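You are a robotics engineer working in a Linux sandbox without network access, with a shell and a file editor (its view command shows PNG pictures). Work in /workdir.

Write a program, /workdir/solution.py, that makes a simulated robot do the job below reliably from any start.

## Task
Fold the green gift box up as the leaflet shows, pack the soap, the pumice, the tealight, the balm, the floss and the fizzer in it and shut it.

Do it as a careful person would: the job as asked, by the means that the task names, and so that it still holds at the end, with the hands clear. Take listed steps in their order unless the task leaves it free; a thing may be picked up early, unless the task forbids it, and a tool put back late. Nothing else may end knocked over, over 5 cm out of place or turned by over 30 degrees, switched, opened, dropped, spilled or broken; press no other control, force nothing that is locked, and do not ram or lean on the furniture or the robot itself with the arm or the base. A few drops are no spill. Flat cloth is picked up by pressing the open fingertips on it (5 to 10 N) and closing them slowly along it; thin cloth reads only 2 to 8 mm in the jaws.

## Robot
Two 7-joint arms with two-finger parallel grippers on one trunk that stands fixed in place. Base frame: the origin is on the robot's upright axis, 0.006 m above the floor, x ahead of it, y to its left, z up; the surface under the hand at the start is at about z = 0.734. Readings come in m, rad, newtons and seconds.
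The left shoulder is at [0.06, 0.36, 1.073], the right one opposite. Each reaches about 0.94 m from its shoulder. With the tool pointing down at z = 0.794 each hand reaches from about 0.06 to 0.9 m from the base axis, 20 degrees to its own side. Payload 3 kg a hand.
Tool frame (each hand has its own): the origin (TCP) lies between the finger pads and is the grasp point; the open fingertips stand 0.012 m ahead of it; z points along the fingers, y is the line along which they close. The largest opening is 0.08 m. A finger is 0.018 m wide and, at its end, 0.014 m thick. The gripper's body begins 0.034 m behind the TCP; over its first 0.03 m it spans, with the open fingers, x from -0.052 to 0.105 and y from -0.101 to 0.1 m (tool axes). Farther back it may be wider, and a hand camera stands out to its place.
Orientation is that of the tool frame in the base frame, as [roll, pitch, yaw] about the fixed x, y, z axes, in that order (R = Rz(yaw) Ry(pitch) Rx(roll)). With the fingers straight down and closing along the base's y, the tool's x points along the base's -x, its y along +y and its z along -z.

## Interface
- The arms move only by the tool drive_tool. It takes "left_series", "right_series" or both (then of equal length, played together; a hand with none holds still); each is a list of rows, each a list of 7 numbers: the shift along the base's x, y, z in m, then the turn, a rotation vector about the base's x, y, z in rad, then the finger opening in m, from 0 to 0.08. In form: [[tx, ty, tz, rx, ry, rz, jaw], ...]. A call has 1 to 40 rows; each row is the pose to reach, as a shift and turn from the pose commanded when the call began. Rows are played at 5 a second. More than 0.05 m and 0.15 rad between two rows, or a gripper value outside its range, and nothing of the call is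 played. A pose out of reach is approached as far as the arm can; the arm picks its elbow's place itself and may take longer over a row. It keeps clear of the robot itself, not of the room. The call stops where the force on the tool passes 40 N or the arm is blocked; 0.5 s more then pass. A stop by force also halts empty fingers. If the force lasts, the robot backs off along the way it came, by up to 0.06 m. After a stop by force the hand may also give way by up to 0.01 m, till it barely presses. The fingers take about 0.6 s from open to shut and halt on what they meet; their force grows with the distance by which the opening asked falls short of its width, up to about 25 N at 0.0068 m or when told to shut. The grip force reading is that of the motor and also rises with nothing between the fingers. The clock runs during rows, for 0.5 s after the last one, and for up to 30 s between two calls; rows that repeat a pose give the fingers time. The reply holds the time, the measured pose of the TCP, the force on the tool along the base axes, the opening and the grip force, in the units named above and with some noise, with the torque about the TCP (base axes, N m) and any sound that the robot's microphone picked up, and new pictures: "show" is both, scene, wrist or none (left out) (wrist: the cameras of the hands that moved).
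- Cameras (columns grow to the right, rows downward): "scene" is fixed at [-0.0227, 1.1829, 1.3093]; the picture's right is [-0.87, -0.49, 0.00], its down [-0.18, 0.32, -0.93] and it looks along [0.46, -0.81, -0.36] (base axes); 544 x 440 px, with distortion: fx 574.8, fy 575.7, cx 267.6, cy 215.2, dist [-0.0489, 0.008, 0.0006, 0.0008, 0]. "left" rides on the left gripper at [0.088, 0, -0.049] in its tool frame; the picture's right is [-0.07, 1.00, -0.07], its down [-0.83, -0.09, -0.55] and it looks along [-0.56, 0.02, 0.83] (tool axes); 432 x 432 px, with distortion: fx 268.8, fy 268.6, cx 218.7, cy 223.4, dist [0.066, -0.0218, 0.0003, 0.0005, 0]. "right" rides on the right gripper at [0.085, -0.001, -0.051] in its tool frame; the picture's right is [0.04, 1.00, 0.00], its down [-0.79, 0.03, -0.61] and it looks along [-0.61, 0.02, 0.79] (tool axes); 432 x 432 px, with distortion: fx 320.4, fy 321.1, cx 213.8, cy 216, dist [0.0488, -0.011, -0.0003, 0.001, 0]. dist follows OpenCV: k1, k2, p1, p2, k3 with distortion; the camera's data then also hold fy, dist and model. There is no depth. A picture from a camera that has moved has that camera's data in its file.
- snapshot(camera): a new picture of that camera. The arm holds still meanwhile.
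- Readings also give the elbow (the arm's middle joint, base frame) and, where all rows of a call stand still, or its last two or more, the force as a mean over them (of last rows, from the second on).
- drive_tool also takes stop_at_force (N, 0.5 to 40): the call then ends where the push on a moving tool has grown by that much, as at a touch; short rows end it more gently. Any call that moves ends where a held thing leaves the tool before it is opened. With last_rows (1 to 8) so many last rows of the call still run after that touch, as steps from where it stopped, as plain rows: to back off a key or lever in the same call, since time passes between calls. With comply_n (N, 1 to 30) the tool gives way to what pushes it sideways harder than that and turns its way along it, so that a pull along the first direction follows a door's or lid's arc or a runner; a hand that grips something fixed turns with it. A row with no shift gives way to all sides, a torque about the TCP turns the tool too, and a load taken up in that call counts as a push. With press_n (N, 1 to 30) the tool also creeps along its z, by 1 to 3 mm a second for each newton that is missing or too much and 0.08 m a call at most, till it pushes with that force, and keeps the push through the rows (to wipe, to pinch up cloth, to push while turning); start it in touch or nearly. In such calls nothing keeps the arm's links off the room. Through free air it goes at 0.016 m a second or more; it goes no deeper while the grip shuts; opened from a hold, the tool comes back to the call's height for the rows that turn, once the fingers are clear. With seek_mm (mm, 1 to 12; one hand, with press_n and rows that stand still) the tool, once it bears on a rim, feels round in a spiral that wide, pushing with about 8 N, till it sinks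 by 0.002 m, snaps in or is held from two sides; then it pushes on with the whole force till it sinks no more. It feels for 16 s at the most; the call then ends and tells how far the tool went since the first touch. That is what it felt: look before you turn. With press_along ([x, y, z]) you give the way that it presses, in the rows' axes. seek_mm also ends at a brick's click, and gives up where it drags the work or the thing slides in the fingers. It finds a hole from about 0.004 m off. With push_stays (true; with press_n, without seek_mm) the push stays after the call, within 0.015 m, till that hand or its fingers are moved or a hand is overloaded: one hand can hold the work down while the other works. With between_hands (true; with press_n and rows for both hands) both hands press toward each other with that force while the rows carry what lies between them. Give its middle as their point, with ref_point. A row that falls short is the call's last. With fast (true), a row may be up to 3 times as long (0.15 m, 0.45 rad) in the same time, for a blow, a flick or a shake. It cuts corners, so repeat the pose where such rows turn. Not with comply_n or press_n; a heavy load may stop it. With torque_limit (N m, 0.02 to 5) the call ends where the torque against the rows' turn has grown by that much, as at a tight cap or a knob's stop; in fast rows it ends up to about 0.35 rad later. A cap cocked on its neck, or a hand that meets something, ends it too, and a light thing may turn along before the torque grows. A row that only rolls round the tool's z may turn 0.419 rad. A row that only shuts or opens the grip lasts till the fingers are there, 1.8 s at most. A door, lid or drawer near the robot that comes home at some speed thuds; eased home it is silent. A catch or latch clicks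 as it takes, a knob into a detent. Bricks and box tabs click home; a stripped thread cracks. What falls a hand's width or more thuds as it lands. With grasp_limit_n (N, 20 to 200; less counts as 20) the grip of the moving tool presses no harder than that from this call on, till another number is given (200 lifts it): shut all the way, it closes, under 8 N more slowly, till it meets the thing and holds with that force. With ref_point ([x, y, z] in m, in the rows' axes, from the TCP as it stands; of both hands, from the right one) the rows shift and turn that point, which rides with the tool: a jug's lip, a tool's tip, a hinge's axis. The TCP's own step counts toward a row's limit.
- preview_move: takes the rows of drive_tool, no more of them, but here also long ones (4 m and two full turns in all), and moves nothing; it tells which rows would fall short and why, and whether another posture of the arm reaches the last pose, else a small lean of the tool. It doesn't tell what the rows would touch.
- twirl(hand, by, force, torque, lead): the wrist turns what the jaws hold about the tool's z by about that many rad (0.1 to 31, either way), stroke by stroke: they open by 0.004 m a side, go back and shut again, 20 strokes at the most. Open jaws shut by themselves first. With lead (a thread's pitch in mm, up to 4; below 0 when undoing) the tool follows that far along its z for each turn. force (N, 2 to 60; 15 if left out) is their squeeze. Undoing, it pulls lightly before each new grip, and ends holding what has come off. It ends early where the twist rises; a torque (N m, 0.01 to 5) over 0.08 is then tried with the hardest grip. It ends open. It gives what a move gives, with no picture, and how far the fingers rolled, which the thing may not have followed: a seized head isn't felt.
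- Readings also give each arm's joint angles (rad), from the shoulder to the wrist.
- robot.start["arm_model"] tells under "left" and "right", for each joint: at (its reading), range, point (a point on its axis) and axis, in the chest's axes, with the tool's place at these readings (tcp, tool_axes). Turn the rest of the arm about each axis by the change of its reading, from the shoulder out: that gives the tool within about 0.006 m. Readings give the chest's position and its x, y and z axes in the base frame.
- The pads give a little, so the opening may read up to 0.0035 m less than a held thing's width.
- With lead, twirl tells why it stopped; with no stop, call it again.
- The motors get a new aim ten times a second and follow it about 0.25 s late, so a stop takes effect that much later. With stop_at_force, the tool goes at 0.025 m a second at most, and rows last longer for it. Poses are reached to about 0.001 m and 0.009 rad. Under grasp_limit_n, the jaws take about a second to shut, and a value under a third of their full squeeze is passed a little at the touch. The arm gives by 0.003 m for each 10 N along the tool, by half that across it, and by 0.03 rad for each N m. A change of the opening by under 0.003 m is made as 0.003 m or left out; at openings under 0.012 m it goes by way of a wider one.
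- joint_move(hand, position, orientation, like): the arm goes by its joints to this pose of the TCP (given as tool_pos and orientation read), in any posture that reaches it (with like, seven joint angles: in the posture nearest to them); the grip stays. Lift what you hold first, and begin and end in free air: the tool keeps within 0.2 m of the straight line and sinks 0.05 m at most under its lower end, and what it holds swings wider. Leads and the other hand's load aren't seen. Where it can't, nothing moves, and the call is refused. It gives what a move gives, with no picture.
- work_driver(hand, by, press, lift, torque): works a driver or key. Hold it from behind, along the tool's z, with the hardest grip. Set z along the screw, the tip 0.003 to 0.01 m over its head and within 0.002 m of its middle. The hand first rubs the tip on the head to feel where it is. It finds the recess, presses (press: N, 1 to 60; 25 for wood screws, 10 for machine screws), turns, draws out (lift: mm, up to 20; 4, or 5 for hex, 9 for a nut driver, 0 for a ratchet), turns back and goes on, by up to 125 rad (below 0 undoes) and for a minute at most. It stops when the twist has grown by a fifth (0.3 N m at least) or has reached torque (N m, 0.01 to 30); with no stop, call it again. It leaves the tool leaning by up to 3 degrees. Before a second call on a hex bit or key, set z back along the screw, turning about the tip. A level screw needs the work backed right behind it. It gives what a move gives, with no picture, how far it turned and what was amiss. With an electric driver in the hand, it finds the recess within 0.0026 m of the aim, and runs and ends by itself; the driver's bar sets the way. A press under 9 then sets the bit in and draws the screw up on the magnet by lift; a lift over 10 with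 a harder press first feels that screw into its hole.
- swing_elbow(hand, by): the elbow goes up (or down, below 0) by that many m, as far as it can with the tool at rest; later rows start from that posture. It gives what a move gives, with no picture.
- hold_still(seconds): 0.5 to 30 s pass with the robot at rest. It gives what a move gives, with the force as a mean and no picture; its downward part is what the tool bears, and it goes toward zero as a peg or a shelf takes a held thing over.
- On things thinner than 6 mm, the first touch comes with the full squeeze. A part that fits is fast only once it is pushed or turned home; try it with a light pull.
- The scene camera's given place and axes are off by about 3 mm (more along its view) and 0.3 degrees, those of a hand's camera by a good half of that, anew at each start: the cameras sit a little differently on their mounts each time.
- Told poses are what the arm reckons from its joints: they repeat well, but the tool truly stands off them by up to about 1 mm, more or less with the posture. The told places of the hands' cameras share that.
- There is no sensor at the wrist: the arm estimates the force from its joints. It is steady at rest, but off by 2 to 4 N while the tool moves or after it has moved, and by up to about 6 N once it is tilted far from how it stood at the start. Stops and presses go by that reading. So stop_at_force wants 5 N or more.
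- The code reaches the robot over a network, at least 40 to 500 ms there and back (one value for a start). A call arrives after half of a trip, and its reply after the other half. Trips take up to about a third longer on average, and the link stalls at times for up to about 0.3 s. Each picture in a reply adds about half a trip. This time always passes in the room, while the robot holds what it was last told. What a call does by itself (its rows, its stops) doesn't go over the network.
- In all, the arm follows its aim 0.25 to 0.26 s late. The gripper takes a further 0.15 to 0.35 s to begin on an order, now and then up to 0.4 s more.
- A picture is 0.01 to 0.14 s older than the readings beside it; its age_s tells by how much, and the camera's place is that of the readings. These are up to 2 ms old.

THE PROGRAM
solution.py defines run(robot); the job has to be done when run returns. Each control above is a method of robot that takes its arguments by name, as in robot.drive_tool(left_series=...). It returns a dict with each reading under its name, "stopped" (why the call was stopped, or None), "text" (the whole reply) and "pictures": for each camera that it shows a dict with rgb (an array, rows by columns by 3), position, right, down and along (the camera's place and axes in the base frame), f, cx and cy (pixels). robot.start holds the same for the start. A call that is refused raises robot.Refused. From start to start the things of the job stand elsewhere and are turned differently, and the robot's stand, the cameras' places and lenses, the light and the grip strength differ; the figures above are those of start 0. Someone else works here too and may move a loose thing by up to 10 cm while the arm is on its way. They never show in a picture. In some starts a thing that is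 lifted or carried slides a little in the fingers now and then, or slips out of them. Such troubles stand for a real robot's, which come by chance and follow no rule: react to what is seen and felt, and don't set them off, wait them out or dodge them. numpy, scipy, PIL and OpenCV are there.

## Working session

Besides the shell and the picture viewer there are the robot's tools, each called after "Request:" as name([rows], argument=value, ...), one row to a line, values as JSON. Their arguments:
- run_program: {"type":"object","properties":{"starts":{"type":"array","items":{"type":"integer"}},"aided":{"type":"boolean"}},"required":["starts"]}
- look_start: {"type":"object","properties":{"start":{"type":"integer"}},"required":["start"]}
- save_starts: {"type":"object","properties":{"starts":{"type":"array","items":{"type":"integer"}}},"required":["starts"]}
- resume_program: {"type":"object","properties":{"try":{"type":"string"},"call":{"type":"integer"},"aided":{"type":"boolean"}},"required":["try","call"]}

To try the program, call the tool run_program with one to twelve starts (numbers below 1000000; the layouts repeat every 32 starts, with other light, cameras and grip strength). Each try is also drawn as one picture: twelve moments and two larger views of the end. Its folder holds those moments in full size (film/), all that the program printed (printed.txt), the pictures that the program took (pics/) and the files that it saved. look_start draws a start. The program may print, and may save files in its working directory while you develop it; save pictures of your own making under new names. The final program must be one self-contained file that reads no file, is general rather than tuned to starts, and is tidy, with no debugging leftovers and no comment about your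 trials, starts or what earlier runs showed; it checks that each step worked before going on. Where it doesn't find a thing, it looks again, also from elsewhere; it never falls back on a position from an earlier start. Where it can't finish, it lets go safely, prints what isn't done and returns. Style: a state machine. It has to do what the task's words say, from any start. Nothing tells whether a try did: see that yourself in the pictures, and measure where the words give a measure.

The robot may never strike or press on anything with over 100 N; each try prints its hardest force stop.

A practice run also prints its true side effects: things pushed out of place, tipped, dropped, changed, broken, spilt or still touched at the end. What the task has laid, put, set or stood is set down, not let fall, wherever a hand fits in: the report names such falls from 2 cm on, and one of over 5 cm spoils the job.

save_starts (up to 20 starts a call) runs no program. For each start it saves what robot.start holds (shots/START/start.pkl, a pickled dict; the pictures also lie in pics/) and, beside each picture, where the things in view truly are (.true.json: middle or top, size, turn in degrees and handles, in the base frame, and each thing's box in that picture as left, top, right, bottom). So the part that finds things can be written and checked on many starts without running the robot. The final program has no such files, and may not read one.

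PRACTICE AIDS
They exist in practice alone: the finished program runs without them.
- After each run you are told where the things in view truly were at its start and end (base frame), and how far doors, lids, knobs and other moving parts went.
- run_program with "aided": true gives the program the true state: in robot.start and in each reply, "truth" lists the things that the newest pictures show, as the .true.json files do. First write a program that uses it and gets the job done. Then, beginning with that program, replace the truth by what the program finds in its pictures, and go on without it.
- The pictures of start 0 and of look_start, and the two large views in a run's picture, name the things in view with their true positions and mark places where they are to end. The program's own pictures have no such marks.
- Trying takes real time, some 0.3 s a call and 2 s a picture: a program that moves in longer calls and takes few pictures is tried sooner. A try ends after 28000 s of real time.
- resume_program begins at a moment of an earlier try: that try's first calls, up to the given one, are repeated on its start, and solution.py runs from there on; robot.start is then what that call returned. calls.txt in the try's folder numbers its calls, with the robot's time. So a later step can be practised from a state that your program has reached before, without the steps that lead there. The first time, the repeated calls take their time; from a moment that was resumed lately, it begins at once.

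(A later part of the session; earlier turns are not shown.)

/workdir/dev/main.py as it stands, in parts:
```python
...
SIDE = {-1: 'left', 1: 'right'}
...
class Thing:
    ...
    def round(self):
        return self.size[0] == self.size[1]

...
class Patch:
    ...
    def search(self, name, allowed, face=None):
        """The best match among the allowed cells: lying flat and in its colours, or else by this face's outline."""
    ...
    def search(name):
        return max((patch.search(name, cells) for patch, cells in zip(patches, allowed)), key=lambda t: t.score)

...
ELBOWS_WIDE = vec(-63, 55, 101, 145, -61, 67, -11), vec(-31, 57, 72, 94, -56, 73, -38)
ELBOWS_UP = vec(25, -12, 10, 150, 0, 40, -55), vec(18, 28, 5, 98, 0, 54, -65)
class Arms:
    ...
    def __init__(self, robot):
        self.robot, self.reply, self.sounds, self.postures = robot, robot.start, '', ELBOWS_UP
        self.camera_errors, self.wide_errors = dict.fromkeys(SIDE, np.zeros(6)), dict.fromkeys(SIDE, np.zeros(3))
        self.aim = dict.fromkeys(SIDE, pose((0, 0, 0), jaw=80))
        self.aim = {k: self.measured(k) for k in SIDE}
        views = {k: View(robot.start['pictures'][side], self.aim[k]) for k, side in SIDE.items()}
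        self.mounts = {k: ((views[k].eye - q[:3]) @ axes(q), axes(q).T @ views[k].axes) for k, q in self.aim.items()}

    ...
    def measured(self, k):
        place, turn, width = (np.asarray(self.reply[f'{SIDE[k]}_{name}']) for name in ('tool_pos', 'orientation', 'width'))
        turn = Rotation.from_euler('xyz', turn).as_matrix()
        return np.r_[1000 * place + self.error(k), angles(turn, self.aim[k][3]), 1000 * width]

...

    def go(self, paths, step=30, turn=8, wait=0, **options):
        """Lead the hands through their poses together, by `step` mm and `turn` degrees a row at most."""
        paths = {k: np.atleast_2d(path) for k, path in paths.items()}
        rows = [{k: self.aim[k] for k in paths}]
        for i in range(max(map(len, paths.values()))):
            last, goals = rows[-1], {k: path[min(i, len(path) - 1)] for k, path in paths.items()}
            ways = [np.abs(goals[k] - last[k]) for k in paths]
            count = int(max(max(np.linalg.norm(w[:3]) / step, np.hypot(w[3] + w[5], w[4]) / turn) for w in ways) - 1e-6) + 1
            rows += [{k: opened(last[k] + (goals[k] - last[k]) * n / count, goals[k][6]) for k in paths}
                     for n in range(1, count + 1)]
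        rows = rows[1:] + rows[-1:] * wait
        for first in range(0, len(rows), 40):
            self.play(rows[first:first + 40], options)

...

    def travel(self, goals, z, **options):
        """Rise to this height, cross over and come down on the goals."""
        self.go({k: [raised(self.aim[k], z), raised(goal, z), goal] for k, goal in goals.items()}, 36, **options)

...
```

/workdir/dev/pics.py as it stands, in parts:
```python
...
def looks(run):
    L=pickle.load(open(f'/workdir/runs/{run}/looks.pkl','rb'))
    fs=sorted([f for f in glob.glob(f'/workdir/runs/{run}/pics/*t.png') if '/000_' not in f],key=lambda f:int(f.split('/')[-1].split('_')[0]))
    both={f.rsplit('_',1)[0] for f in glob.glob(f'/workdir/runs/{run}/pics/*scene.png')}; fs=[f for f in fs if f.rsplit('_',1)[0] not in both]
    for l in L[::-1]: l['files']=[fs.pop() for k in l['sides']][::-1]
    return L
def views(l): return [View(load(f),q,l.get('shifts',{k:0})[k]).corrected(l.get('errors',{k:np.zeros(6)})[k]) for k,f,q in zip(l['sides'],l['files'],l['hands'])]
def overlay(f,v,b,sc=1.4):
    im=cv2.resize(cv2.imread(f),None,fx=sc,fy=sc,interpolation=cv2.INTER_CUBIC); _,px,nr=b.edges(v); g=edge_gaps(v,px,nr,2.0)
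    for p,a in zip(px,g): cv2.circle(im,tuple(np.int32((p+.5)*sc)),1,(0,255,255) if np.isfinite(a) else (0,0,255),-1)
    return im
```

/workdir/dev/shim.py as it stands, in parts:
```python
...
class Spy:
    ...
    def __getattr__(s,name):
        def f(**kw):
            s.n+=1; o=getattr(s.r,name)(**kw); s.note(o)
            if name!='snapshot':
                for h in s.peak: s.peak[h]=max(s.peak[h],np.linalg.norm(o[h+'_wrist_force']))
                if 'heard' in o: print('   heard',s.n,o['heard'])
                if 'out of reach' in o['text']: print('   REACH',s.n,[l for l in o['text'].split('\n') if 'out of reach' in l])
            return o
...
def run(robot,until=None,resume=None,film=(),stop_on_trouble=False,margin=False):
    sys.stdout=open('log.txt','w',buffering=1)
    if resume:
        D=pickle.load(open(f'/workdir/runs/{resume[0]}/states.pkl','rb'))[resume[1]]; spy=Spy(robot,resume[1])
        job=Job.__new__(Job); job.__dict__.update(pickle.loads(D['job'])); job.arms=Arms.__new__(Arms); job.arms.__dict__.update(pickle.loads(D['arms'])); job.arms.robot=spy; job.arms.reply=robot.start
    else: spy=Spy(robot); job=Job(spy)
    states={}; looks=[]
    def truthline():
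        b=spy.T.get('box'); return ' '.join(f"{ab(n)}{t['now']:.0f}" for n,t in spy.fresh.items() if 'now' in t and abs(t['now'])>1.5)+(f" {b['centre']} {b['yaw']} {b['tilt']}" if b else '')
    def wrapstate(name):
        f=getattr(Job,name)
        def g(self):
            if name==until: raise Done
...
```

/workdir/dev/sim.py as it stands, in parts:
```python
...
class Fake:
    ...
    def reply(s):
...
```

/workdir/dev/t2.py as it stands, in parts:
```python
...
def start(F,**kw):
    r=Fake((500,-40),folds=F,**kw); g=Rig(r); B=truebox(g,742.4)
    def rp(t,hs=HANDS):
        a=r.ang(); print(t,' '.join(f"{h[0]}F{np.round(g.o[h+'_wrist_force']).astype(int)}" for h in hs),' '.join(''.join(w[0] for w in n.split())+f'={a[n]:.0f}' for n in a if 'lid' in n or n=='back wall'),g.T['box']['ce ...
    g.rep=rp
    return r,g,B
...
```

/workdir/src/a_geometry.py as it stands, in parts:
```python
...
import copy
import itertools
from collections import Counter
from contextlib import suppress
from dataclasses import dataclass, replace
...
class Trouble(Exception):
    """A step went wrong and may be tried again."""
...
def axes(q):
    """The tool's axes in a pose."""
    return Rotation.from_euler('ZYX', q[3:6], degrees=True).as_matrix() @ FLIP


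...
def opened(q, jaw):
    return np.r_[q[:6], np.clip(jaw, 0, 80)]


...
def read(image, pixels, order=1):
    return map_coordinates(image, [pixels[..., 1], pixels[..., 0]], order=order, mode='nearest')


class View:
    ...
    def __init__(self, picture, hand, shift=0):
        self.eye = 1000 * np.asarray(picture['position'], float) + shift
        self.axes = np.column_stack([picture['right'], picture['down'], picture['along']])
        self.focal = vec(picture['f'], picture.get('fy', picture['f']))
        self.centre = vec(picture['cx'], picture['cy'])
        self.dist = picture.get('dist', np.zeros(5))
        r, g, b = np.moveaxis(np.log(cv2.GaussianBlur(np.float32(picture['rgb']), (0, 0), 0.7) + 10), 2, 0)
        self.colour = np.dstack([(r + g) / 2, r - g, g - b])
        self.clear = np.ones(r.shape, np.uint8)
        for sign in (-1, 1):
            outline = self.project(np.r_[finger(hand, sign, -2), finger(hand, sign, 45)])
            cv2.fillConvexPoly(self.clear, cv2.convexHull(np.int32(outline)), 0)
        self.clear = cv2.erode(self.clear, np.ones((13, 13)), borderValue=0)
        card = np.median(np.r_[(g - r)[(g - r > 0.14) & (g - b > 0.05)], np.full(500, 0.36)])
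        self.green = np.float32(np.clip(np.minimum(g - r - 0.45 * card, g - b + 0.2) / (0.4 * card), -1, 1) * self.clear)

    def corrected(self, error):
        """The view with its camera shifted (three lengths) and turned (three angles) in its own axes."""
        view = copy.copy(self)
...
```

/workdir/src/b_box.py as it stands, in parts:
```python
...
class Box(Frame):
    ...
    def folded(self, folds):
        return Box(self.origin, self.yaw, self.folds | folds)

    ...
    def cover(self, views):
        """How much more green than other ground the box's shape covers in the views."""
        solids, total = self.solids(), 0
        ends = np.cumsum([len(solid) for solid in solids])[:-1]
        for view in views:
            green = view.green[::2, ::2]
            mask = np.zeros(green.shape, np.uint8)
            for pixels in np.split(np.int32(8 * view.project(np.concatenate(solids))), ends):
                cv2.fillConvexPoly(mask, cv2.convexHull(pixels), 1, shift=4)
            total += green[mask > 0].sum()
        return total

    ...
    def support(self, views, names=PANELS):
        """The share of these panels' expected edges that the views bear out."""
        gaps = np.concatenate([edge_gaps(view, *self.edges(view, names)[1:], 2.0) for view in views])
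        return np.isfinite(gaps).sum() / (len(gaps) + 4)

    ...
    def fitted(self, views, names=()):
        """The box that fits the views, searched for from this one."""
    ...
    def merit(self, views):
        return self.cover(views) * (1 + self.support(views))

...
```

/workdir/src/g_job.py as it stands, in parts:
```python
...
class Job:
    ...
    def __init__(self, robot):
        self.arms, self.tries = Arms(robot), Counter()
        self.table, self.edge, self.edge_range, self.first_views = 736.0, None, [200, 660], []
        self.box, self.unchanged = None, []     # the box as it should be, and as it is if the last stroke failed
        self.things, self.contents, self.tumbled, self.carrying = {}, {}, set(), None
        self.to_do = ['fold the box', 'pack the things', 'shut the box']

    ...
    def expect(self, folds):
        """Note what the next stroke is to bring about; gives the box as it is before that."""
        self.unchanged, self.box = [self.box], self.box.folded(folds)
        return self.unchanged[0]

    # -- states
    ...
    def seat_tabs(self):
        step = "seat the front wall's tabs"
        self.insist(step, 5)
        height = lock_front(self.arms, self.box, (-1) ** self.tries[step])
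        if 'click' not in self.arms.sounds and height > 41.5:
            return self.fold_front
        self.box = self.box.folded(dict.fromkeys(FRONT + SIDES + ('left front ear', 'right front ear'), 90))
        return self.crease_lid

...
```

```bash
cd /workdir && dev/l; awk '$1>=140' runs/056_start2/detail.txt | grep -v travel | sed 's/ q\[[^]]*\]//g' | cut -c1-150 | grep -E "roll_front|slide" | head -50
```

```text
== 056_start2/
> find_box 0 t0> feel_table 13 t13  table 742.1 [0.742, 0.745] 394.5 -91.8 ['0.98', '0.97', '0.95', '0.89', '0.87', '0.72']
> check_cameras 19 t30> check_hands 22 t33  box sup 0.82 err [-1.3 -0.7] -0.1 at [ 45. 171.] 1 
 [-1 err [-3.6 -0.3 -3.6]] [1 err [ 0.1  0.  -0.1]]> raise_sides 31 t44  box sup 0.80 err [-1.1 -0.7] 0.0 at [ 45. 171.] 1 
  saw pumi 0.98 e[-0.7  0.1] -0 w-0 
  set_down  F 1 2 
  saw balm 0.90 e[-0.2 -1.8] w-0 
  set_down  F 2 2 
  saw soap 0.90 e[-1.  -0.4] -0 w-0 
  set_down  F 1 2 
  saw flos 0.79 e[-0.4 -1.2] 0 w-1 
  set_down  F 1 2 
> raise_sides 78 t130  box sup 0.81 err [-1.2 -0.8] -0.1 at [ 45. 171.] 1 
 [-1 err [-3.6 -0.3 -3.1]] [1 err [ 0.1  0.  -0. ]]  slide  F 8 12 
> raise_sides 92 t156  box sup 0.82 err [-1.  -1.2] 0.3 at [ 0. 26.] 0 
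  raise_side -1 F 8 21 
> raise_sides 104 t188  box sup 0.86 err [-0.6 -1.4] -0.4 at [ 1. 26.] 0 ls 93/93 lfe -39/-37 lbe -37/-37
  raise_side 1 F 21 8 
> raise_sides 115 t220  box sup 0.87 err [-0.7 -1.1] 0.4 at [ 0. 26.] 0 ls 93/93 lfe -39/-37 lbe -37/-37 rs 93/92 rfe -35/-35 rbe -36/-35
> turn_ears 118 t222  box sup 0.87 err [-0.7 -1.2] 0.4 at [ 0. 26.] 0 ls 93/93 lfe -39/-37 lbe -37/-37 rs 93/92 rfe -35/-35 rbe -36/-35
 [-1 err [-3.6 -0.3 -3. ]] [1 err [ 0.1  0.  -0.2]]  slide  F 11 12 
> turn_ears 130 t242  box sup 0.83 err [-0.9 -0.8] 0.3 at [  0. 108.] 0 ls 93/93 lfe -38/-37 lbe -37/-37 rs 93/92 rfe -35/-35 rbe -35/-35
  fold_ears 1 F 14 4 
> turn_ears 143 t276  box sup 0.86 err [-0.7 -1. ] 0.3 at [  1. 108.] 0 ls 93/93 lfe -38/-37 lbe -37/-37 rs 85/85 rfe 91/90 rbe 87/87
  fold_ears -1 F 7 15 
> turn_ears 156 t312  box sup 0.85 err [-0.5 -1.3] -0.1 at [  1. 109.] -0 ls 85/86 lfe 90/89 lbe 90/87 rs 85/85 rfe 91/90 rbe 83/80
 [-1 err [-3.6 -0.3 -3.2]] [1 err [0.1 0.  0.1]]  slide  F 10 11 
> fold_front 168 t330  box sup 0.89 err [-0.8 -0.3] 0.3 at [  1. 108.] 0 ls 91/92 rs 92/92
fold_front: stopped in row 7 (left hand): the held thing left the tool; the commanded pose is now the measured one
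  at 182 lfe90 rbe80 in74 fr88 to87 ls92 lbe87 rs92 [0.504, -0.003, 0.744] -92.0 0
> fold_front 186 t381  box sup 0.80 err [ 0.2 -0.2] -0.7 at [ -2. 106.] -1 fr 94 to 78 in 103/39 ls 93/92 rs 91/92
> seat_tabs 189 t383  lock_front -1 F 14 33 30.7
> crease_lid 197 t402  box sup 0.63 err [-1.   0.7] -0.7 at [-47. 163.] 21 
  saw flos 0.77 e[ 0.  -1.2] -1 w-1 
  set_down  F 1 2 
> crease_lid 224 t447  box sup 0.63 err [-1.4  0.5] -0.8 at [-47. 163.] 21 
 [-1 err [-3.6 -0.3 -2.9]] [1 err [ 0.1  0.  -0. ]]  slide  F 10 8 
> crease_lid 238 t472  box sup 0.64 err [-0.9  0.2] -0.1 at [  0. 107.] -0 
crease_lid: stopped in row 12 (left hand): the force on the tool passed its limit at 50 N (the readings are from after the stop); the commanded pose is now the measured one
  at 247 lfe44 ls90 in36 fr4 to54 lbe87 rfe87 rbe81 rs92 [0.503, -0.003, 0.748] -93.0 4
end 247 480 cpu 21
161 slide 715 |[-0.3 -0.1 -0.4] F[-1 -2  1] w0.0 |[ 0.2 -0.2  0.2] F[ 0 -2  0] w0.0 
162 slide 716 |[-0.5 -0.3 -0.5] F[-1 -1 -1] w0.0 |[-0.4 -0.  -0.1] F[ 1 -2  1] w0.0 
163 slide 717 |[-0.3  0.2  4.2] F[-1  1 10] w0.0 |[-0.3  0.3  3.7] F[-1 -2 10] w0.0 
164 slide 720 |[-0.3  0.3 -0.6] F[ 0 -1  0] w0.0 |[-0.4  0.1 -0.3] F[ 1 -1  0] w0.0 
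165 slide 721 |[ 0.4  1.7 -0.5] F[-2  4  0] w0.0 |[ 0.2 -1.8 -0.3] F[ 0 -6  1] w0.0 
166 slide 722 |[-0.2  1.9 -0.7] F[-2  4  1] w0.0 |[ 0.6 -1.9 -0.6] F[ 0 -7  0] w0.0 
167 slide 723 |[-0.4  0.1  0.2] F[-1  0  0] w0.0 |[-0.5 -0.1  0.2] F[ 0 -1  0] w0.0 
168 slide 724 |[-0.3  0.3 -0.3] F[-1 -1 -2] w0.0 |[ 0.3 -0.1 -0.7] F[ 1 -1  0] w0.0 
173 roll_front 791 |[-0.5 -0.  -0.4] F[-2 -3  1] w36.4 |[-0.6  0.2 -0.4] F[ 1 -2  1] w79.7 
174 roll_front 792 |[ 0.  -0.4 -0.1] F[-2 -1  0] w36.4 |[-0.5 -0.   7.9] F[-4 -6 21] w79.5 
175 roll_front 793 |[-1.6 -0.3  1.1] F[-6  1  2] w36.0 |[ 0.6 -0.   7.9] F[ 0 -5 20] w79.5 
176 roll_front 794 |[-1.   0.   0.3] F[-1  0  1] w40.0 |[ 0.6 -0.   7.9] F[ 0 -3 19] w79.5 
177 roll_front 795 |[-2.1 -0.5  0.7] F[-7  2  2] w39.8 |[0.8 0.1 7.9] F[ 1 -4 20] w79.5 
178 roll_front 795 |[ 1.2 -0.   2.2] F[ 2 -1  7] w40.7 |[1.1 0.1 7.9] F[ 0 -5 20] w79.5 
179 roll_front 797 |[0. 0. 0.] F[-2 -1 -1] w25.8 |[0. 0. 0.] F[ 1 -2  2] w79.7 
231 slide 715 |[ 0.4  0.2 -0. ] F[-1  1  0] w0.0 |[-0.7  0.1  0.1] F[ 0 -3  0] w0.0 
232 slide 716 |[-0.3  0.2 -0.1] F[-1 -1 -2] w0.0 |[-0.2  0.1 -0.1] F[ 0 -2  0] w0.0 
233 slide 717 |[-0.2  0.3  3.7] F[-2  1 10] w0.0 |[ 0.6 -0.4  4.1] F[ 0 -1  8] w0.0 
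234 slide 720 |[-0.2  0.4 -0.4] F[ 0 -1 -1] w0.0 |[-0.5 -0.4 -0.5] F[ 1 -2  1] w0.0 
235 slide 721 |[-0.7  1.4 -0.4] F[-2  5 -1] w0.0 |[ 1.2 -2.1  0. ] F[ 2 -6  0] w0.0 
236 slide 722 |[-0.   1.6 -0.5] F[-1  4  1] w0.0 |[-0.3 -1.6 -0.8] F[ 1 -5 -3] w0.0 
237 slide 723 |[-0.2  0.1 -0.2] F[-1 -2 -1] w0.0 |[ 0.3 -0.1 -0.5] F[ 1 -2  0] w0.0 
238 slide 724 |[ 0.   0.2 -0.2] F[-2  0  0] w0.0 |[-0.3  0.1 -0.1] F[ 0 -2  0] w0.0 
```

```bash
cd /workdir/dev && cat > ov.py <<'E'
import sys; from pics import *
L=looks(sys.argv[1]); ims=[]
for n in map(int,sys.argv[2:]):
    l=min((l for l in L if l['by']=='see_box'),key=lambda l:abs(l['n']-n)); V=views(l); t0=time.time()
    b=l['box'].fitted(V,l['names']); print(l['n'],f'{time.time()-t0:.1f}s',{n:(round(b.folds[n]),l['T'][n]['now'] if n in l['fresh'] else None,round(b.support(V,[n]),2)) for n in PANELS if n in l['names']},b.support(V))
    ims.append(np.hstack([overlay(f,v,b,1.2) for f,v in zip(l['files'],V)]))
cv2.imwrite('/tmp/m.png',np.vstack(ims))
E
python ov.py 056_start2 189 200
```

```text
189 0.4s {'front': (94, None, np.float64(0.0)), 'top': (78, None, np.float64(0.47)), 'inner': (103, 39.2, np.float64(0.14)), 'left side': (93, 92.0, np.float64(0.56)), 'right side': (91, 91.7, np.float64(0.89))} 0.7976588628762542
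200 0.2s {} 0.3241106719367589
```

View /tmp/m.png

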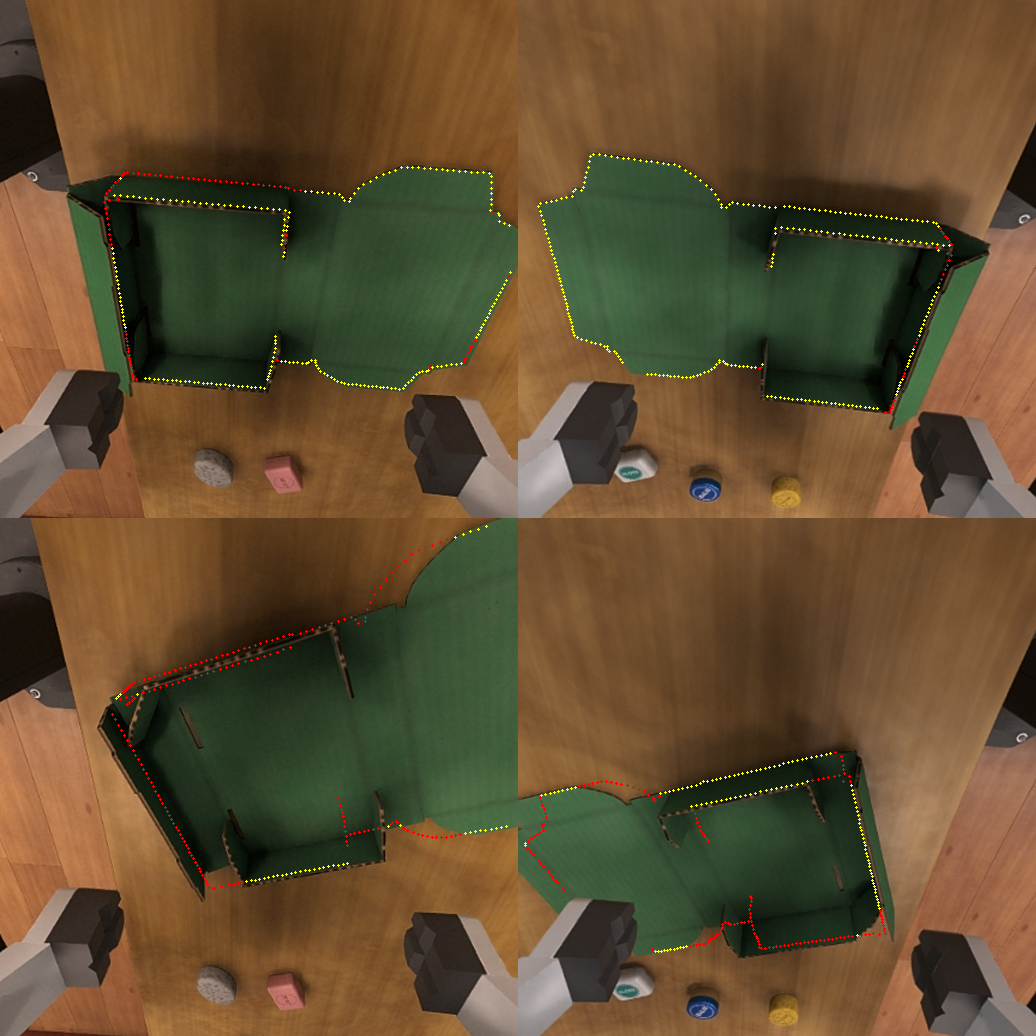

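```bash
cd /workdir/dev && cat > o2.py <<'E'
import sys; from pics import *
L=looks('056_start2'); l=[l for l in L if l['n']==189][0]; V=views(l); b=l['box']
for f in range(100,30,-8): print(f,round(b.folded({'front':f}).cover(V)),end='; ')
h=b.folded({'front':45,'top':38,'inner':50}); print(); 
for p in (b,h,l['unchanged'][0]):
    r=p.fitted(V,l['names']); print({n:round(r.folds[n]) for n in l['names']},r.cover(V),r.support(V),r.merit(V))
cv2.imwrite('/tmp/m.png',np.vstack([np.hstack([overlay(f,v,h.fitted(V,l['names']),1) for f,v in zip(l['files'],V)]),np.hstack([np.dstack([np.uint8(127+127*v.green)]*3) for v in V])]))
E
python o2.py
```

```text
100 21735; 92 21750; 84 21594; 76 21899; 68 22189; 60 22418; 52 22587; 44 22641; 36 22518; 
{'left side': 93, 'right side': 91, 'front': 94, 'top': 78, 'inner': 103} 21855.252 0.7976588628762542 39288.287373928724
{'left side': 92, 'right side': 92, 'front': 58, 'top': 44, 'inner': 43} 22749.867 0.8317373461012312 41671.78134618673
{'left side': 90, 'right side': 93, 'front': 13, 'top': -36, 'inner': -16} 21485.238 0.6330935251798561 35087.40352405576
```

View /tmp/m.png

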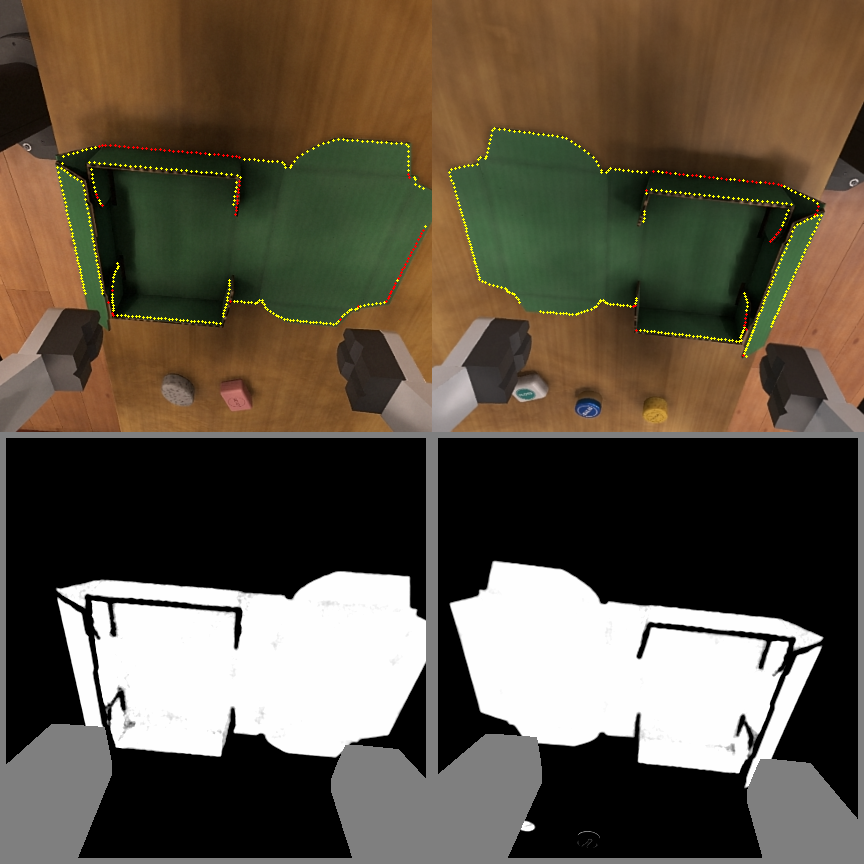

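```bash
cd /workdir && cat > dev/ed.py <<'E'
def sub(f,a,b):
    import glob
    f=glob.glob(f'/workdir/src/{f}_*.py')[0] if len(f)==1 else '/workdir/'+f
    s=open(f).read(); assert s.count(a)==1,(f,s.count(a),a); open(f,'w').write(s.replace(a,b))
def between(f,a,b,new):
    import glob
    f=glob.glob(f'/workdir/src/{f}_*.py')[0] if len(f)==1 else '/workdir/'+f
    s=open(f).read(); i=s.index(a); j=s.index(b,i+1); open(f,'w').write(s[:i]+new+s[j:])
E
cd dev && python - <<'E'
from ed import *
sub('a',"import itertools\n","import itertools\nimport re\n")
sub('a',"""* self.clear)

    def corrected""","""* self.clear)
        self.green_shape = cv2.morphologyEx(self.green, cv2.MORPH_CLOSE, np.ones((7, 7)))[::2, ::2]

    def corrected""")
sub('b',"""            green = view.green[::2, ::2]
            mask = np.zeros(green.shape, np.uint8)
""","""            mask = np.zeros(view.green_shape.shape, np.uint8)
""")
sub('b',"total += green[mask","total += view.green_shape[mask")
between('d',"        for first in range(0, len(rows), 40):","    def travel",'''        while rows:
            rows = rows[self.play(rows[:40], options):]

    def play(self, rows, options):
        """Gives how many rows were done: card that slides from between the fingers ends a call early."""
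        def change(start, q):
            turn = Rotation.from_matrix(axes(q) @ axes(start).T).as_rotvec()
            return np.r_[(q - start)[:3] / 1000, turn, q[6] / 1000].tolist()

        series = {f'{SIDE[k]}_series': [change(self.aim[k], row[k]) for row in rows] for k in rows[0]}
        try:
            self.order('drive_tool', rows[-1], **series, **options)
        except Trouble as trouble:
            slip = re.search(r'row (\\d+).*left the tool', str(trouble))
            if self.load or not slip:
                raise
            return max(int(slip[1]) - 1, 0)
        return len(rows)

    def order(self, control, goals, **arguments):
        try:
            self.reply = getattr(self.robot, control)(**arguments)
        except self.robot.Refused as refusal:
            raise Trouble(refusal) from None
        self.aim.update(goals)
        self.sounds += str(self.reply.get('heard', ''))
        if self.reply['stopped'] or 'out of reach' in self.reply['text']:
            self.aim = {k: opened(self.measured(k), self.aim[k][6]) for k in SIDE}
            raise Trouble(self.reply['stopped'] or 'a pose is out of reach')

''')
E
grep -n "carrying" /workdir/src/g_job.py; sed -n '/^18[0-6] /p' /workdir/runs/056_start2/detail.txt | cut -c1-200
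```

```text
18:        self.things, self.contents, self.tumbled, self.carrying = {}, {}, set(), None
331:    # -- carrying
358:        self.carrying = k, thing, opened(grip, 0)
366:        self.things[laid.name], self.carrying = laid, None
371:        if self.carrying:
372:            k, thing, grip = self.carrying
377:        if self.carrying:
380:            self.carrying = None
183 let_go 1440 |[ 0.  -0.1 -0.3] F[-1  0 -1] w29.8 q[-40, 74, 68, 130, -91, 55, -5] |[0.1 0.3 0. ] F[ 2 -1  0] w79.7 q[-26, 71, 62, 106, -75, 53, -18] 
184 let_go 1440 |[ 0.  -0.1 -0.3] F[-1  0 -1] w29.8 q[-40, 74, 68, 130, -91, 55, -5] |[0.1 0.3 0. ] F[ 2 -1  0] w79.7 q[-26, 71, 62, 106, -75, 53, -18] 
185 let_go 1445 |[-0.5 -0.1 -0.4] F[-1  1  0] w29.4 q[-50, 67, 89, 135, -73, 65, -10] |[0.2 0.3 0. ] F[2 0 2] w79.7 q[-26, 71, 62, 106, -75, 53, -18] 
186 let_go 1445 |[-0.4 -0.3 -0.5] F[-2  1  0] w29.4 q[-50, 67, 89, 135, -73, 65, -10] |[-0.1  0.2 -0.7] F[1 0 0] w79.7 q[-34, 60, 76, 110, -62, 63, -22] 
```

```bash
cd /workdir/dev && python - <<'E'
from ed import *
between('d',"    def go(self","    def order",'''    def rows(self, stages, step, turn):
        rows = [self.aim]
        for goals in stages:
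            last = rows[-1]
            ways = [np.abs(q - last[k]) for k, q in goals.items()]
            count = int(max(max(np.linalg.norm(w[:3]) / step, np.hypot(w[3] + w[5], w[4]) / turn) for w in ways) - 1e-6) + 1
            rows += [{k: opened(last[k] + (q - last[k]) * n / count, q[6]) for k, q in goals.items()}
                     for n in range(1, count + 1)]
        return rows[1:]

    def go(self, paths, step=30, turn=8, wait=0, **options):
        """Lead the hands through their poses together, by `step` mm and `turn` degrees a row at most."""
        paths = {k: np.atleast_2d(path) for k, path in paths.items()}
        rows = self.rows([{k: path[min(i, len(path) - 1)] for k, path in paths.items()}
                          for i in range(max(map(len, paths.values())) + wait)], step, turn)
        while rows:
            aims = dict(self.aim)
            try:
                self.play(rows[:40], options)
                rows = rows[40:]
            except Trouble as trouble:
                slip = re.search(r'row (\\d+).*left the tool', str(trouble))
                if self.load or not slip:       # card may slide from between the fingers, a thing may not
                    raise
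                rows = self.rows([aims | row for row in rows[int(slip[1]) - 1:]], step, turn)

    def play(self, rows, options):
        def change(start, q):
            turn = Rotation.from_matrix(axes(q) @ axes(start).T).as_rotvec()
            return np.r_[(q - start)[:3] / 1000, turn, q[6] / 1000].tolist()

        series = {f'{SIDE[k]}_series': [change(self.aim[k], row[k]) for row in rows] for k in rows[0]}
        self.order('drive_tool', rows[-1], **series, **options)

''')
sub('d',"""        self.robot, self.reply, self.sounds, self.postures = robot, robot.start, '', ELBOWS_UP
""","""        self.robot, self.reply, self.sounds, self.postures = robot, robot.start, '', ELBOWS_UP
        self.load = None    # while a thing is carried: the hand, the thing and the pose in which it was taken
""")
sub('g',"self.things, self.contents, self.tumbled, self.carrying = {}, {}, set(), None","self.things, self.contents, self.tumbled = {}, {}, set()")
f='/workdir/src/g_job.py'; s=open(f).read().replace('self.carrying','self.arms.load'); open(f,'w').write(s)
sub('g',"# the box as it should be, and as it is if the last stroke failed","# the box as it should be, and as it may be if the last stroke failed")
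sub('g',"""        self.unchanged, self.box = [self.box], self.box.folded(folds)
        return self.unchanged[0]
""","""        sprung_back = self.box.folded({name: angle / 2 for name, angle in folds.items()})
        self.unchanged, self.box = [self.box] + [sprung_back] * bool(folds), self.box.folded(folds)
        return self.unchanged[0]
""")
sub('g',"if 'click' not in self.arms.sounds and height > 41.5:","if 'click' not in self.arms.sounds and not 37 < height < 41.5:")
sub('dev/shim.py',"job.arms.reply=robot.start","job.arms.reply=robot.start; job.arms.load=None")
sub('dev/shim.py',"if 'heard' in o:","if 'left the tool' in str(o['stopped']): print('   LEFT',s.n,s.where)\n                if 'heard' in o:")
E
cd ..; dev/use "stop_on_trouble=2,resume=('056_start2',168)"; cd dev; python o2.py
```

```text
100 23016; 92 23205; 84 23416; 76 23759; 68 24076; 60 24326; 52 24499; 44 24554; 36 24428; 
{'left side': 91, 'right side': 93, 'front': 51, 'top': 74, 'inner': 111} 24698.09 0.8024502297090352 44517.077712241575
{'left side': 92, 'right side': 92, 'front': 57, 'top': 45, 'inner': 43} 24681.494 0.8317373461012312 45210.014574961526
{'left side': 91, 'right side': 93, 'front': 14, 'top': -43, 'inner': -16} 23658.594 0.6363636363636364 38714.0625
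```

Request:
run_program(starts=[2], aided=true)

```text
start 2: the program ran to its end; ended at 128 s after 60 calls; force stops 2, the hardest at 46 N; side effects: gift front is still touched; gift roll is still touched; gift lid is still touched; gift inner is still touched; picture: runs/057_start2/film.png
truly, at the start (base frame, m): green gift box middle [0.565, -0.05, 0.744], turned -91.0 degrees; soap middle [0.594, -0.245, 0.751], turned -68.0 degrees; green gift box inside top [0.567, -0.05, 0.745], turned -91.0 degrees; pumice middle [0.498, -0.224, 0.752], turned -56.0 degrees; tealight middle [0.531, -0.448, 0.751], turned 33.0 degrees; balm middle [0.578, 0.2, 0.752], turned -120.0 degrees; floss middle [0.712, 0.224, 0.751], turned -158.0 degrees; fizzer middle [0.531, 0.302, 0.752], turned -125.0 degrees; green gift box right front ear middle [0.479, -0.159, 0.744], turned to 0.0 degrees (shut 90.0, open 0.0); green gift box right side middle [0.563, -0.161, 0.744], turned to 0.0 degrees (shut 90.0, open 0.0); green gift box front wall middle [0.482, -0.049, 0.744], turned to -0.0 degrees (shut 90.0, open 0.0); green gift box wall top middle [0.459, -0.048, 0.744], turned to -0.0 degrees (shut 90.0, open 0.0); green gift box inner wall middle [0.437, -0.048, 0.744], turned to 0.0 degrees (shut 90.0, open 0.0); green gift box right back ear middle [0.645, -0.162, 0.744], turned to 0.0 degrees (shut 90.0, open 0.0); green gift box left front ear middle [0.482, 0.062, 0.744], turned to 0.0 degrees (shut 90.0, open 0.0); green gift box left side middle [0.567, 0.061, 0.744], turned to 0.0 degrees (shut 90.0, open 0.0)
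truly, at the end (base frame, m): green gift box middle [0.508, -0.005, 0.744], turned -92.0 degrees; green gift box inside top [0.51, -0.005, 0.745], turned -92.0 degrees; balm middle [0.578, 0.2, 0.752], turned -120.0 degrees; floss middle [0.712, 0.224, 0.751], turned -158.0 degrees; fizzer middle [0.531, 0.302, 0.752], turned -125.0 degrees; green gift box back wall middle [0.591, -0.008, 0.744], turned to -0.0 degrees (shut 90.0, open 0.0); green gift box front wall middle [0.458, -0.003, 0.757], turned to 138.0 degrees (shut 90.0, open 0.0); green gift box wall top middle [0.475, -0.004, 0.772], turned to -6.3 degrees (shut 90.0, open 0.0); green gift box inner wall middle [0.483, -0.004, 0.792], turned to -21.3 degrees (shut 90.0, open 0.0); green gift box left front ear middle [0.428, 0.109, 0.744], turned to 0.9 degrees (shut 90.0, open 0.0); green gift box lid middle [0.669, -0.011, 0.744], turned to 0.0 degrees (shut 90.0, open 0.0); green gift box right back ear middle [0.586, -0.118, 0.744], turned to 1.3 degrees (shut 90.0, open 0.0); green gift box left side middle [0.512, 0.106, 0.744], turned to 0.1 degrees (shut 90.0, open 0.0); green gift box right lid wing middle [0.668, -0.112, 0.744], turned to 0.0 degrees (shut 90.0, open 0.0); green gift box right side middle [0.504, -0.115, 0.744], turned to 0.0 degrees (shut 90.0, open 0.0); green gift box left back ear middle [0.595, 0.102, 0.744], turned to 1.3 degrees (shut 90.0, open 0.0)
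truly, parts that move: green gift box right front ear turns from 90 (shut) to 0 (open) degrees: 0 at the start, 0 to 0.1 on the way, 0.1 at the end; green gift box right side turns from 90 (shut) to 0 (open) degrees: 0 at the start, -0.1 to 0.1 on the way, 0 at the end; green gift box front wall turns from 90 (shut) to 0 (open) degrees: -0 at the start, -0 to 142 on the way, 138 at the end; green gift box wall top turns from 90 (shut) to 0 (open) degrees: -0 at the start, -10.6 to 5.3 on the way, -6.3 at the end; green gift box inner wall turns from 90 (shut) to 0 (open) degrees: 0 at the start, -21.6 to 3.9 on the way, -21.3 at the end; green gift box right back ear turns from 90 (shut) to 0 (open) degrees: 0 at the start, 0 to 1.4 on the way, 1.3 at the end; green gift box left front ear turns from 90 (shut) to 0 (open) degrees: 0 at the start, 0 to 0.9 on the way, 0.9 at the end; green gift box left side turns from 90 (shut) to 0 (open) degrees: 0 at the start, -0.1 to 0.1 on the way, 0.1 at the end
```

```bash
cd /workdir && dev/l; head -5 runs/057_start2/detail.txt | cut -c1-200
```

```text
== 057_start2/
> fold_front 168 t0  box sup 0.58 err [-1.2 -1.3] 0.2 at [ 46. 171.] 1 ls 0/0 rs 4/0
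 [-1 err [-3.6 -0.3 -3.2]] [1 err [ 0.1  0.  -0.1]]  slide  F 17 11 
> fold_front 185 t26  box sup 0.69 err [-0.5 -0.5] -0.0 at [  1. 108.] -0 ls -1/-0 rs 0/-0
fold_front: stopped in row 2 (left hand): the force on the tool passed its limit at 46 N (the readings are from after the stop); the commanded pose is now the measured one
  at 199 fr139 to-6 in-15 [0.505, -0.007, 0.744] -97.0 0
> fold_front 203 t74  box sup 0.66 err [-0.9 -0.4] 0.0 at [  3. 117.] -9 fr 80 to -2/1 in -5/-8 ls -1/0 rs -0/0
 [-1 err [-3.6 -0.3 -3.6]] [1 err [0.1 0.  0. ]]  slide  F 21 15 
> fold_front 215 t91  box sup 0.71 err [ 0.  -1.2] -0.1 at [  1. 110.] -0 fr 78 to 9/1 in -15/-8 ls -1/-0 rs -0/-0
fold_front: stopped in row 25 (left hand): the force on the tool passed its limit at 46 N (the readings are from after the stop); the commanded pose is now the measured one
  at 228 fr138 to-6 in-21 [0.508, -0.005, 0.744] -92.0 0
end 228 127 cpu 5
169 travel 684 |[-43.   90.5 213.3] F[-1 -1 -2] w79.9 q[12, -14, 8, 120, 0, 74, 19] |[-34.3 -68.4 185.3] F[ 0 -4  0] w79.8 q[15, -12, 6, 122, -1, 71, 21] 
174 travel 684 |[-0.3 -0.3  0.1] F[-1 -1 -2] w79.9 q[-32, 60, 80, 102, -62, 75, -29] |[-0.5 -0.4 -0.3] F[ 0 -2  1] w79.8 q[-49, 53, 81, 114, -58, 69, -32] 
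177 travel 684 |[ 0.4 -0.4  0.2] F[-2 -1 -2] w79.9 q[-32, 60, 80, 102, -62, 75, -29] |[ 0.2 -0.4 -0.4] F[ 1 -1  0] w79.8 q[-49, 53, 81, 114, -58, 69, -32] 
178 slide 729 |[-4.3 -0.8 -3.3] F[-1  0 -1] w0.0 q[-35, 66, 69, 112, -73, 63, -23] |[-0.3  0.6  0.1] F[ 0 -2  1] w0.0 q[-49, 60, 68, 121, -71, 57, -29] 
179 slide 730 |[-4.1 -0.6 -3.6] F[0 0 1] w0.0 q[-32, 69, 63, 109, -77, 59, -22] |[0.1 0.1 0.4] F[ 0 -2  2] w0.0 q[-45, 64, 62, 118, -76, 54, -27] 
```

```bash
cd /workdir/dev && python - <<'E'
from ed import *
sub('dev/shim.py',"; job.arms.load=None","; job.arms.load=None; job.arms.postures=ELBOWS_WIDE if job.arms.postures[0][0]<0 else ELBOWS_UP")
sub('dev/shim.py',"    if resume:\n        D=","    assert bool(resume)==(robot.start['time']>0),'wrong tool'\n    if resume:\n        D=")
E
cd ..; dev/use "stop_on_trouble=2,resume=('056_start2',168)"
```

```text
(no output)
```

Request:
resume_program(try="056_start2", call=168, aided=true)

```text
start 2: the program ran to its end; ended at 515 s after 79 calls; force stops 0; side effects: none; picture: runs/058_start2/film.png
truly, at the start (base frame, m): green gift box middle [0.565, -0.05, 0.744], turned -91.0 degrees; soap middle [0.594, -0.245, 0.751], turned -68.0 degrees; green gift box inside top [0.567, -0.05, 0.745], turned -91.0 degrees; pumice middle [0.498, -0.224, 0.752], turned -56.0 degrees; tealight middle [0.531, -0.448, 0.751], turned 33.0 degrees; balm middle [0.578, 0.2, 0.752], turned -120.0 degrees; floss middle [0.712, 0.224, 0.751], turned -158.0 degrees; fizzer middle [0.531, 0.302, 0.752], turned -125.0 degrees; green gift box right front ear middle [0.479, -0.159, 0.744], turned to 0.0 degrees (shut 90.0, open 0.0); green gift box right side middle [0.563, -0.161, 0.744], turned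 to 0.0 degrees (shut 90.0, open 0.0); green gift box front wall middle [0.482, -0.049, 0.744], turned to -0.0 degrees (shut 90.0, open 0.0); green gift box wall top middle [0.459, -0.048, 0.744], turned to -0.0 degrees (shut 90.0, open 0.0); green gift box inner wall middle [0.437, -0.048, 0.744], turned to 0.0 degrees (shut 90.0, open 0.0); green gift box right back ear middle [0.645, -0.162, 0.744], turned to 0.0 degrees (shut 90.0, open 0.0); green gift box left front ear middle [0.482, 0.062, 0.744], turned to 0.0 degrees (shut 90.0, open 0.0); green gift box left side middle [0.567, 0.061, 0.744], turned to 0.0 degrees (shut 90.0, open 0.0)
truly, at the end (base frame, m): green gift box middle [0.494, 0.001, 0.744], turned -92.0 degrees; soap middle [0.583, -0.282, 0.751], turned -68.0 degrees; green gift box inside top [0.496, 0.001, 0.745], turned -92.0 degrees; pumice middle [0.496, -0.278, 0.752], turned -56.0 degrees; tealight middle [0.531, -0.448, 0.751], turned 33.0 degrees; balm middle [0.634, 0.298, 0.752], turned -120.0 degrees; floss middle [0.723, 0.265, 0.751], turned -157.0 degrees; fizzer middle [0.531, 0.302, 0.752], turned -125.0 degrees; green gift box left back ear middle [0.559, 0.069, 0.764], turned to 86.6 degrees (shut 90.0, open 0.0); green gift box right back ear middle [0.556, -0.071, 0.762], turned to 80.5 degrees (shut 90.0, open 0.0); green gift box left side middle [0.497, 0.093, 0.763], turned to 87.0 degrees (shut 90.0, open 0.0); green gift box right side middle [0.491, -0.09, 0.763], turned to 91.1 degrees (shut 90.0, open 0.0); green gift box left front ear middle [0.436, 0.072, 0.764], turned to 89.0 degrees (shut 90.0, open 0.0); green gift box right front ear middle [0.431, -0.065, 0.762], turned to 89.6 degrees (shut 90.0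, open 0.0); green gift box back wall middle [0.578, -0.002, 0.744], turned to -0.2 degrees (shut 90.0, open 0.0); green gift box left lid wing middle [0.661, 0.096, 0.744], turned to 0.4 degrees (shut 90.0, open 0.0)
truly, parts that move: green gift box right front ear turns from 90 (shut) to 0 (open) degrees: 0 at the start, -63.8 to 160.6 on the way, 89.6 at the end; green gift box right side turns from 90 (shut) to 0 (open) degrees: 0 at the start, -0.1 to 155.8 on the way, 91.1 at the end; green gift box front wall turns from 90 (shut) to 0 (open) degrees: -0 at the start, -0 to 91.5 on the way, 15.7 at the end; green gift box wall top turns from 90 (shut) to 0 (open) degrees: -0 at the start, -0 to 113.3 on the way, 64.8 at the end; green gift box inner wall turns from 90 (shut) to 0 (open) degrees: 0 at the start, 0 to 109.9 on the way, 59 at the end; green gift box right back ear turns from 90 (shut) to 0 (open) degrees: 0 at the start, -63.8 to 155.9 on the way, 80.5 at the end; green gift box left front ear turns from 90 (shut) to 0 (open) degrees: 0 at the start, -68 to 159.7 on the way, 89 at the end; green gift box left side turns from 90 (shut) to 0 (open) degrees: 0 at the start, -0.1 to 157.1 on the way, 87 at the end
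```

```bash
cd /workdir && dev/l
```

```text
== 058_start2/
> fold_front 168 t330  box sup 0.87 err [-0.8 -0.4] 0.3 at [  1. 108.] 0 ls 91/92 rs 92/92
  roll_front -1 F 8 21 9.2
> fold_front 186 t385  box sup 0.82 err [-0.  -0.6] 0.4 at [-18. 120.] -1 fr 55 to 45 in 70/59 ls 91/92 rs 123/92
 [-1 err [-3.6 -0.3 -3.3]] [1 err [ 0.1  0.  -0.1]]  slide  F 12 10 
> fold_front 199 t405  box sup 0.87 err [-0.7 -0.4] -0.1 at [  0. 108.] -0 fr 54 to 49 in 66/59 ls 92/92 rs 92/92
  roll_front -1 F 11 20 7.6
> fold_front 217 t454  box sup 0.90 err [-0.4 -0.5] 0.4 at [ -1. 104.] -1 fr 21 to 73 in 41 ls 89/89 rs 92/92
  roll_front -1 F 14 20 8.1
> fold_front 235 t504  box sup 0.90 err [-0.1 -1.3] -0.0 at [-3. 99.] -0 fr 19 to 74 in 45 ls 87/87 rs 91/91
  at 243 lbe87 rbe80 ls87 rs91 lfe89 rfe90 [0.494, 0.001, 0.744] -92.0 0
Could not fold the front wall. Not done: fold the box, pack the things, shut the box.
end 247 515 cpu 7
```

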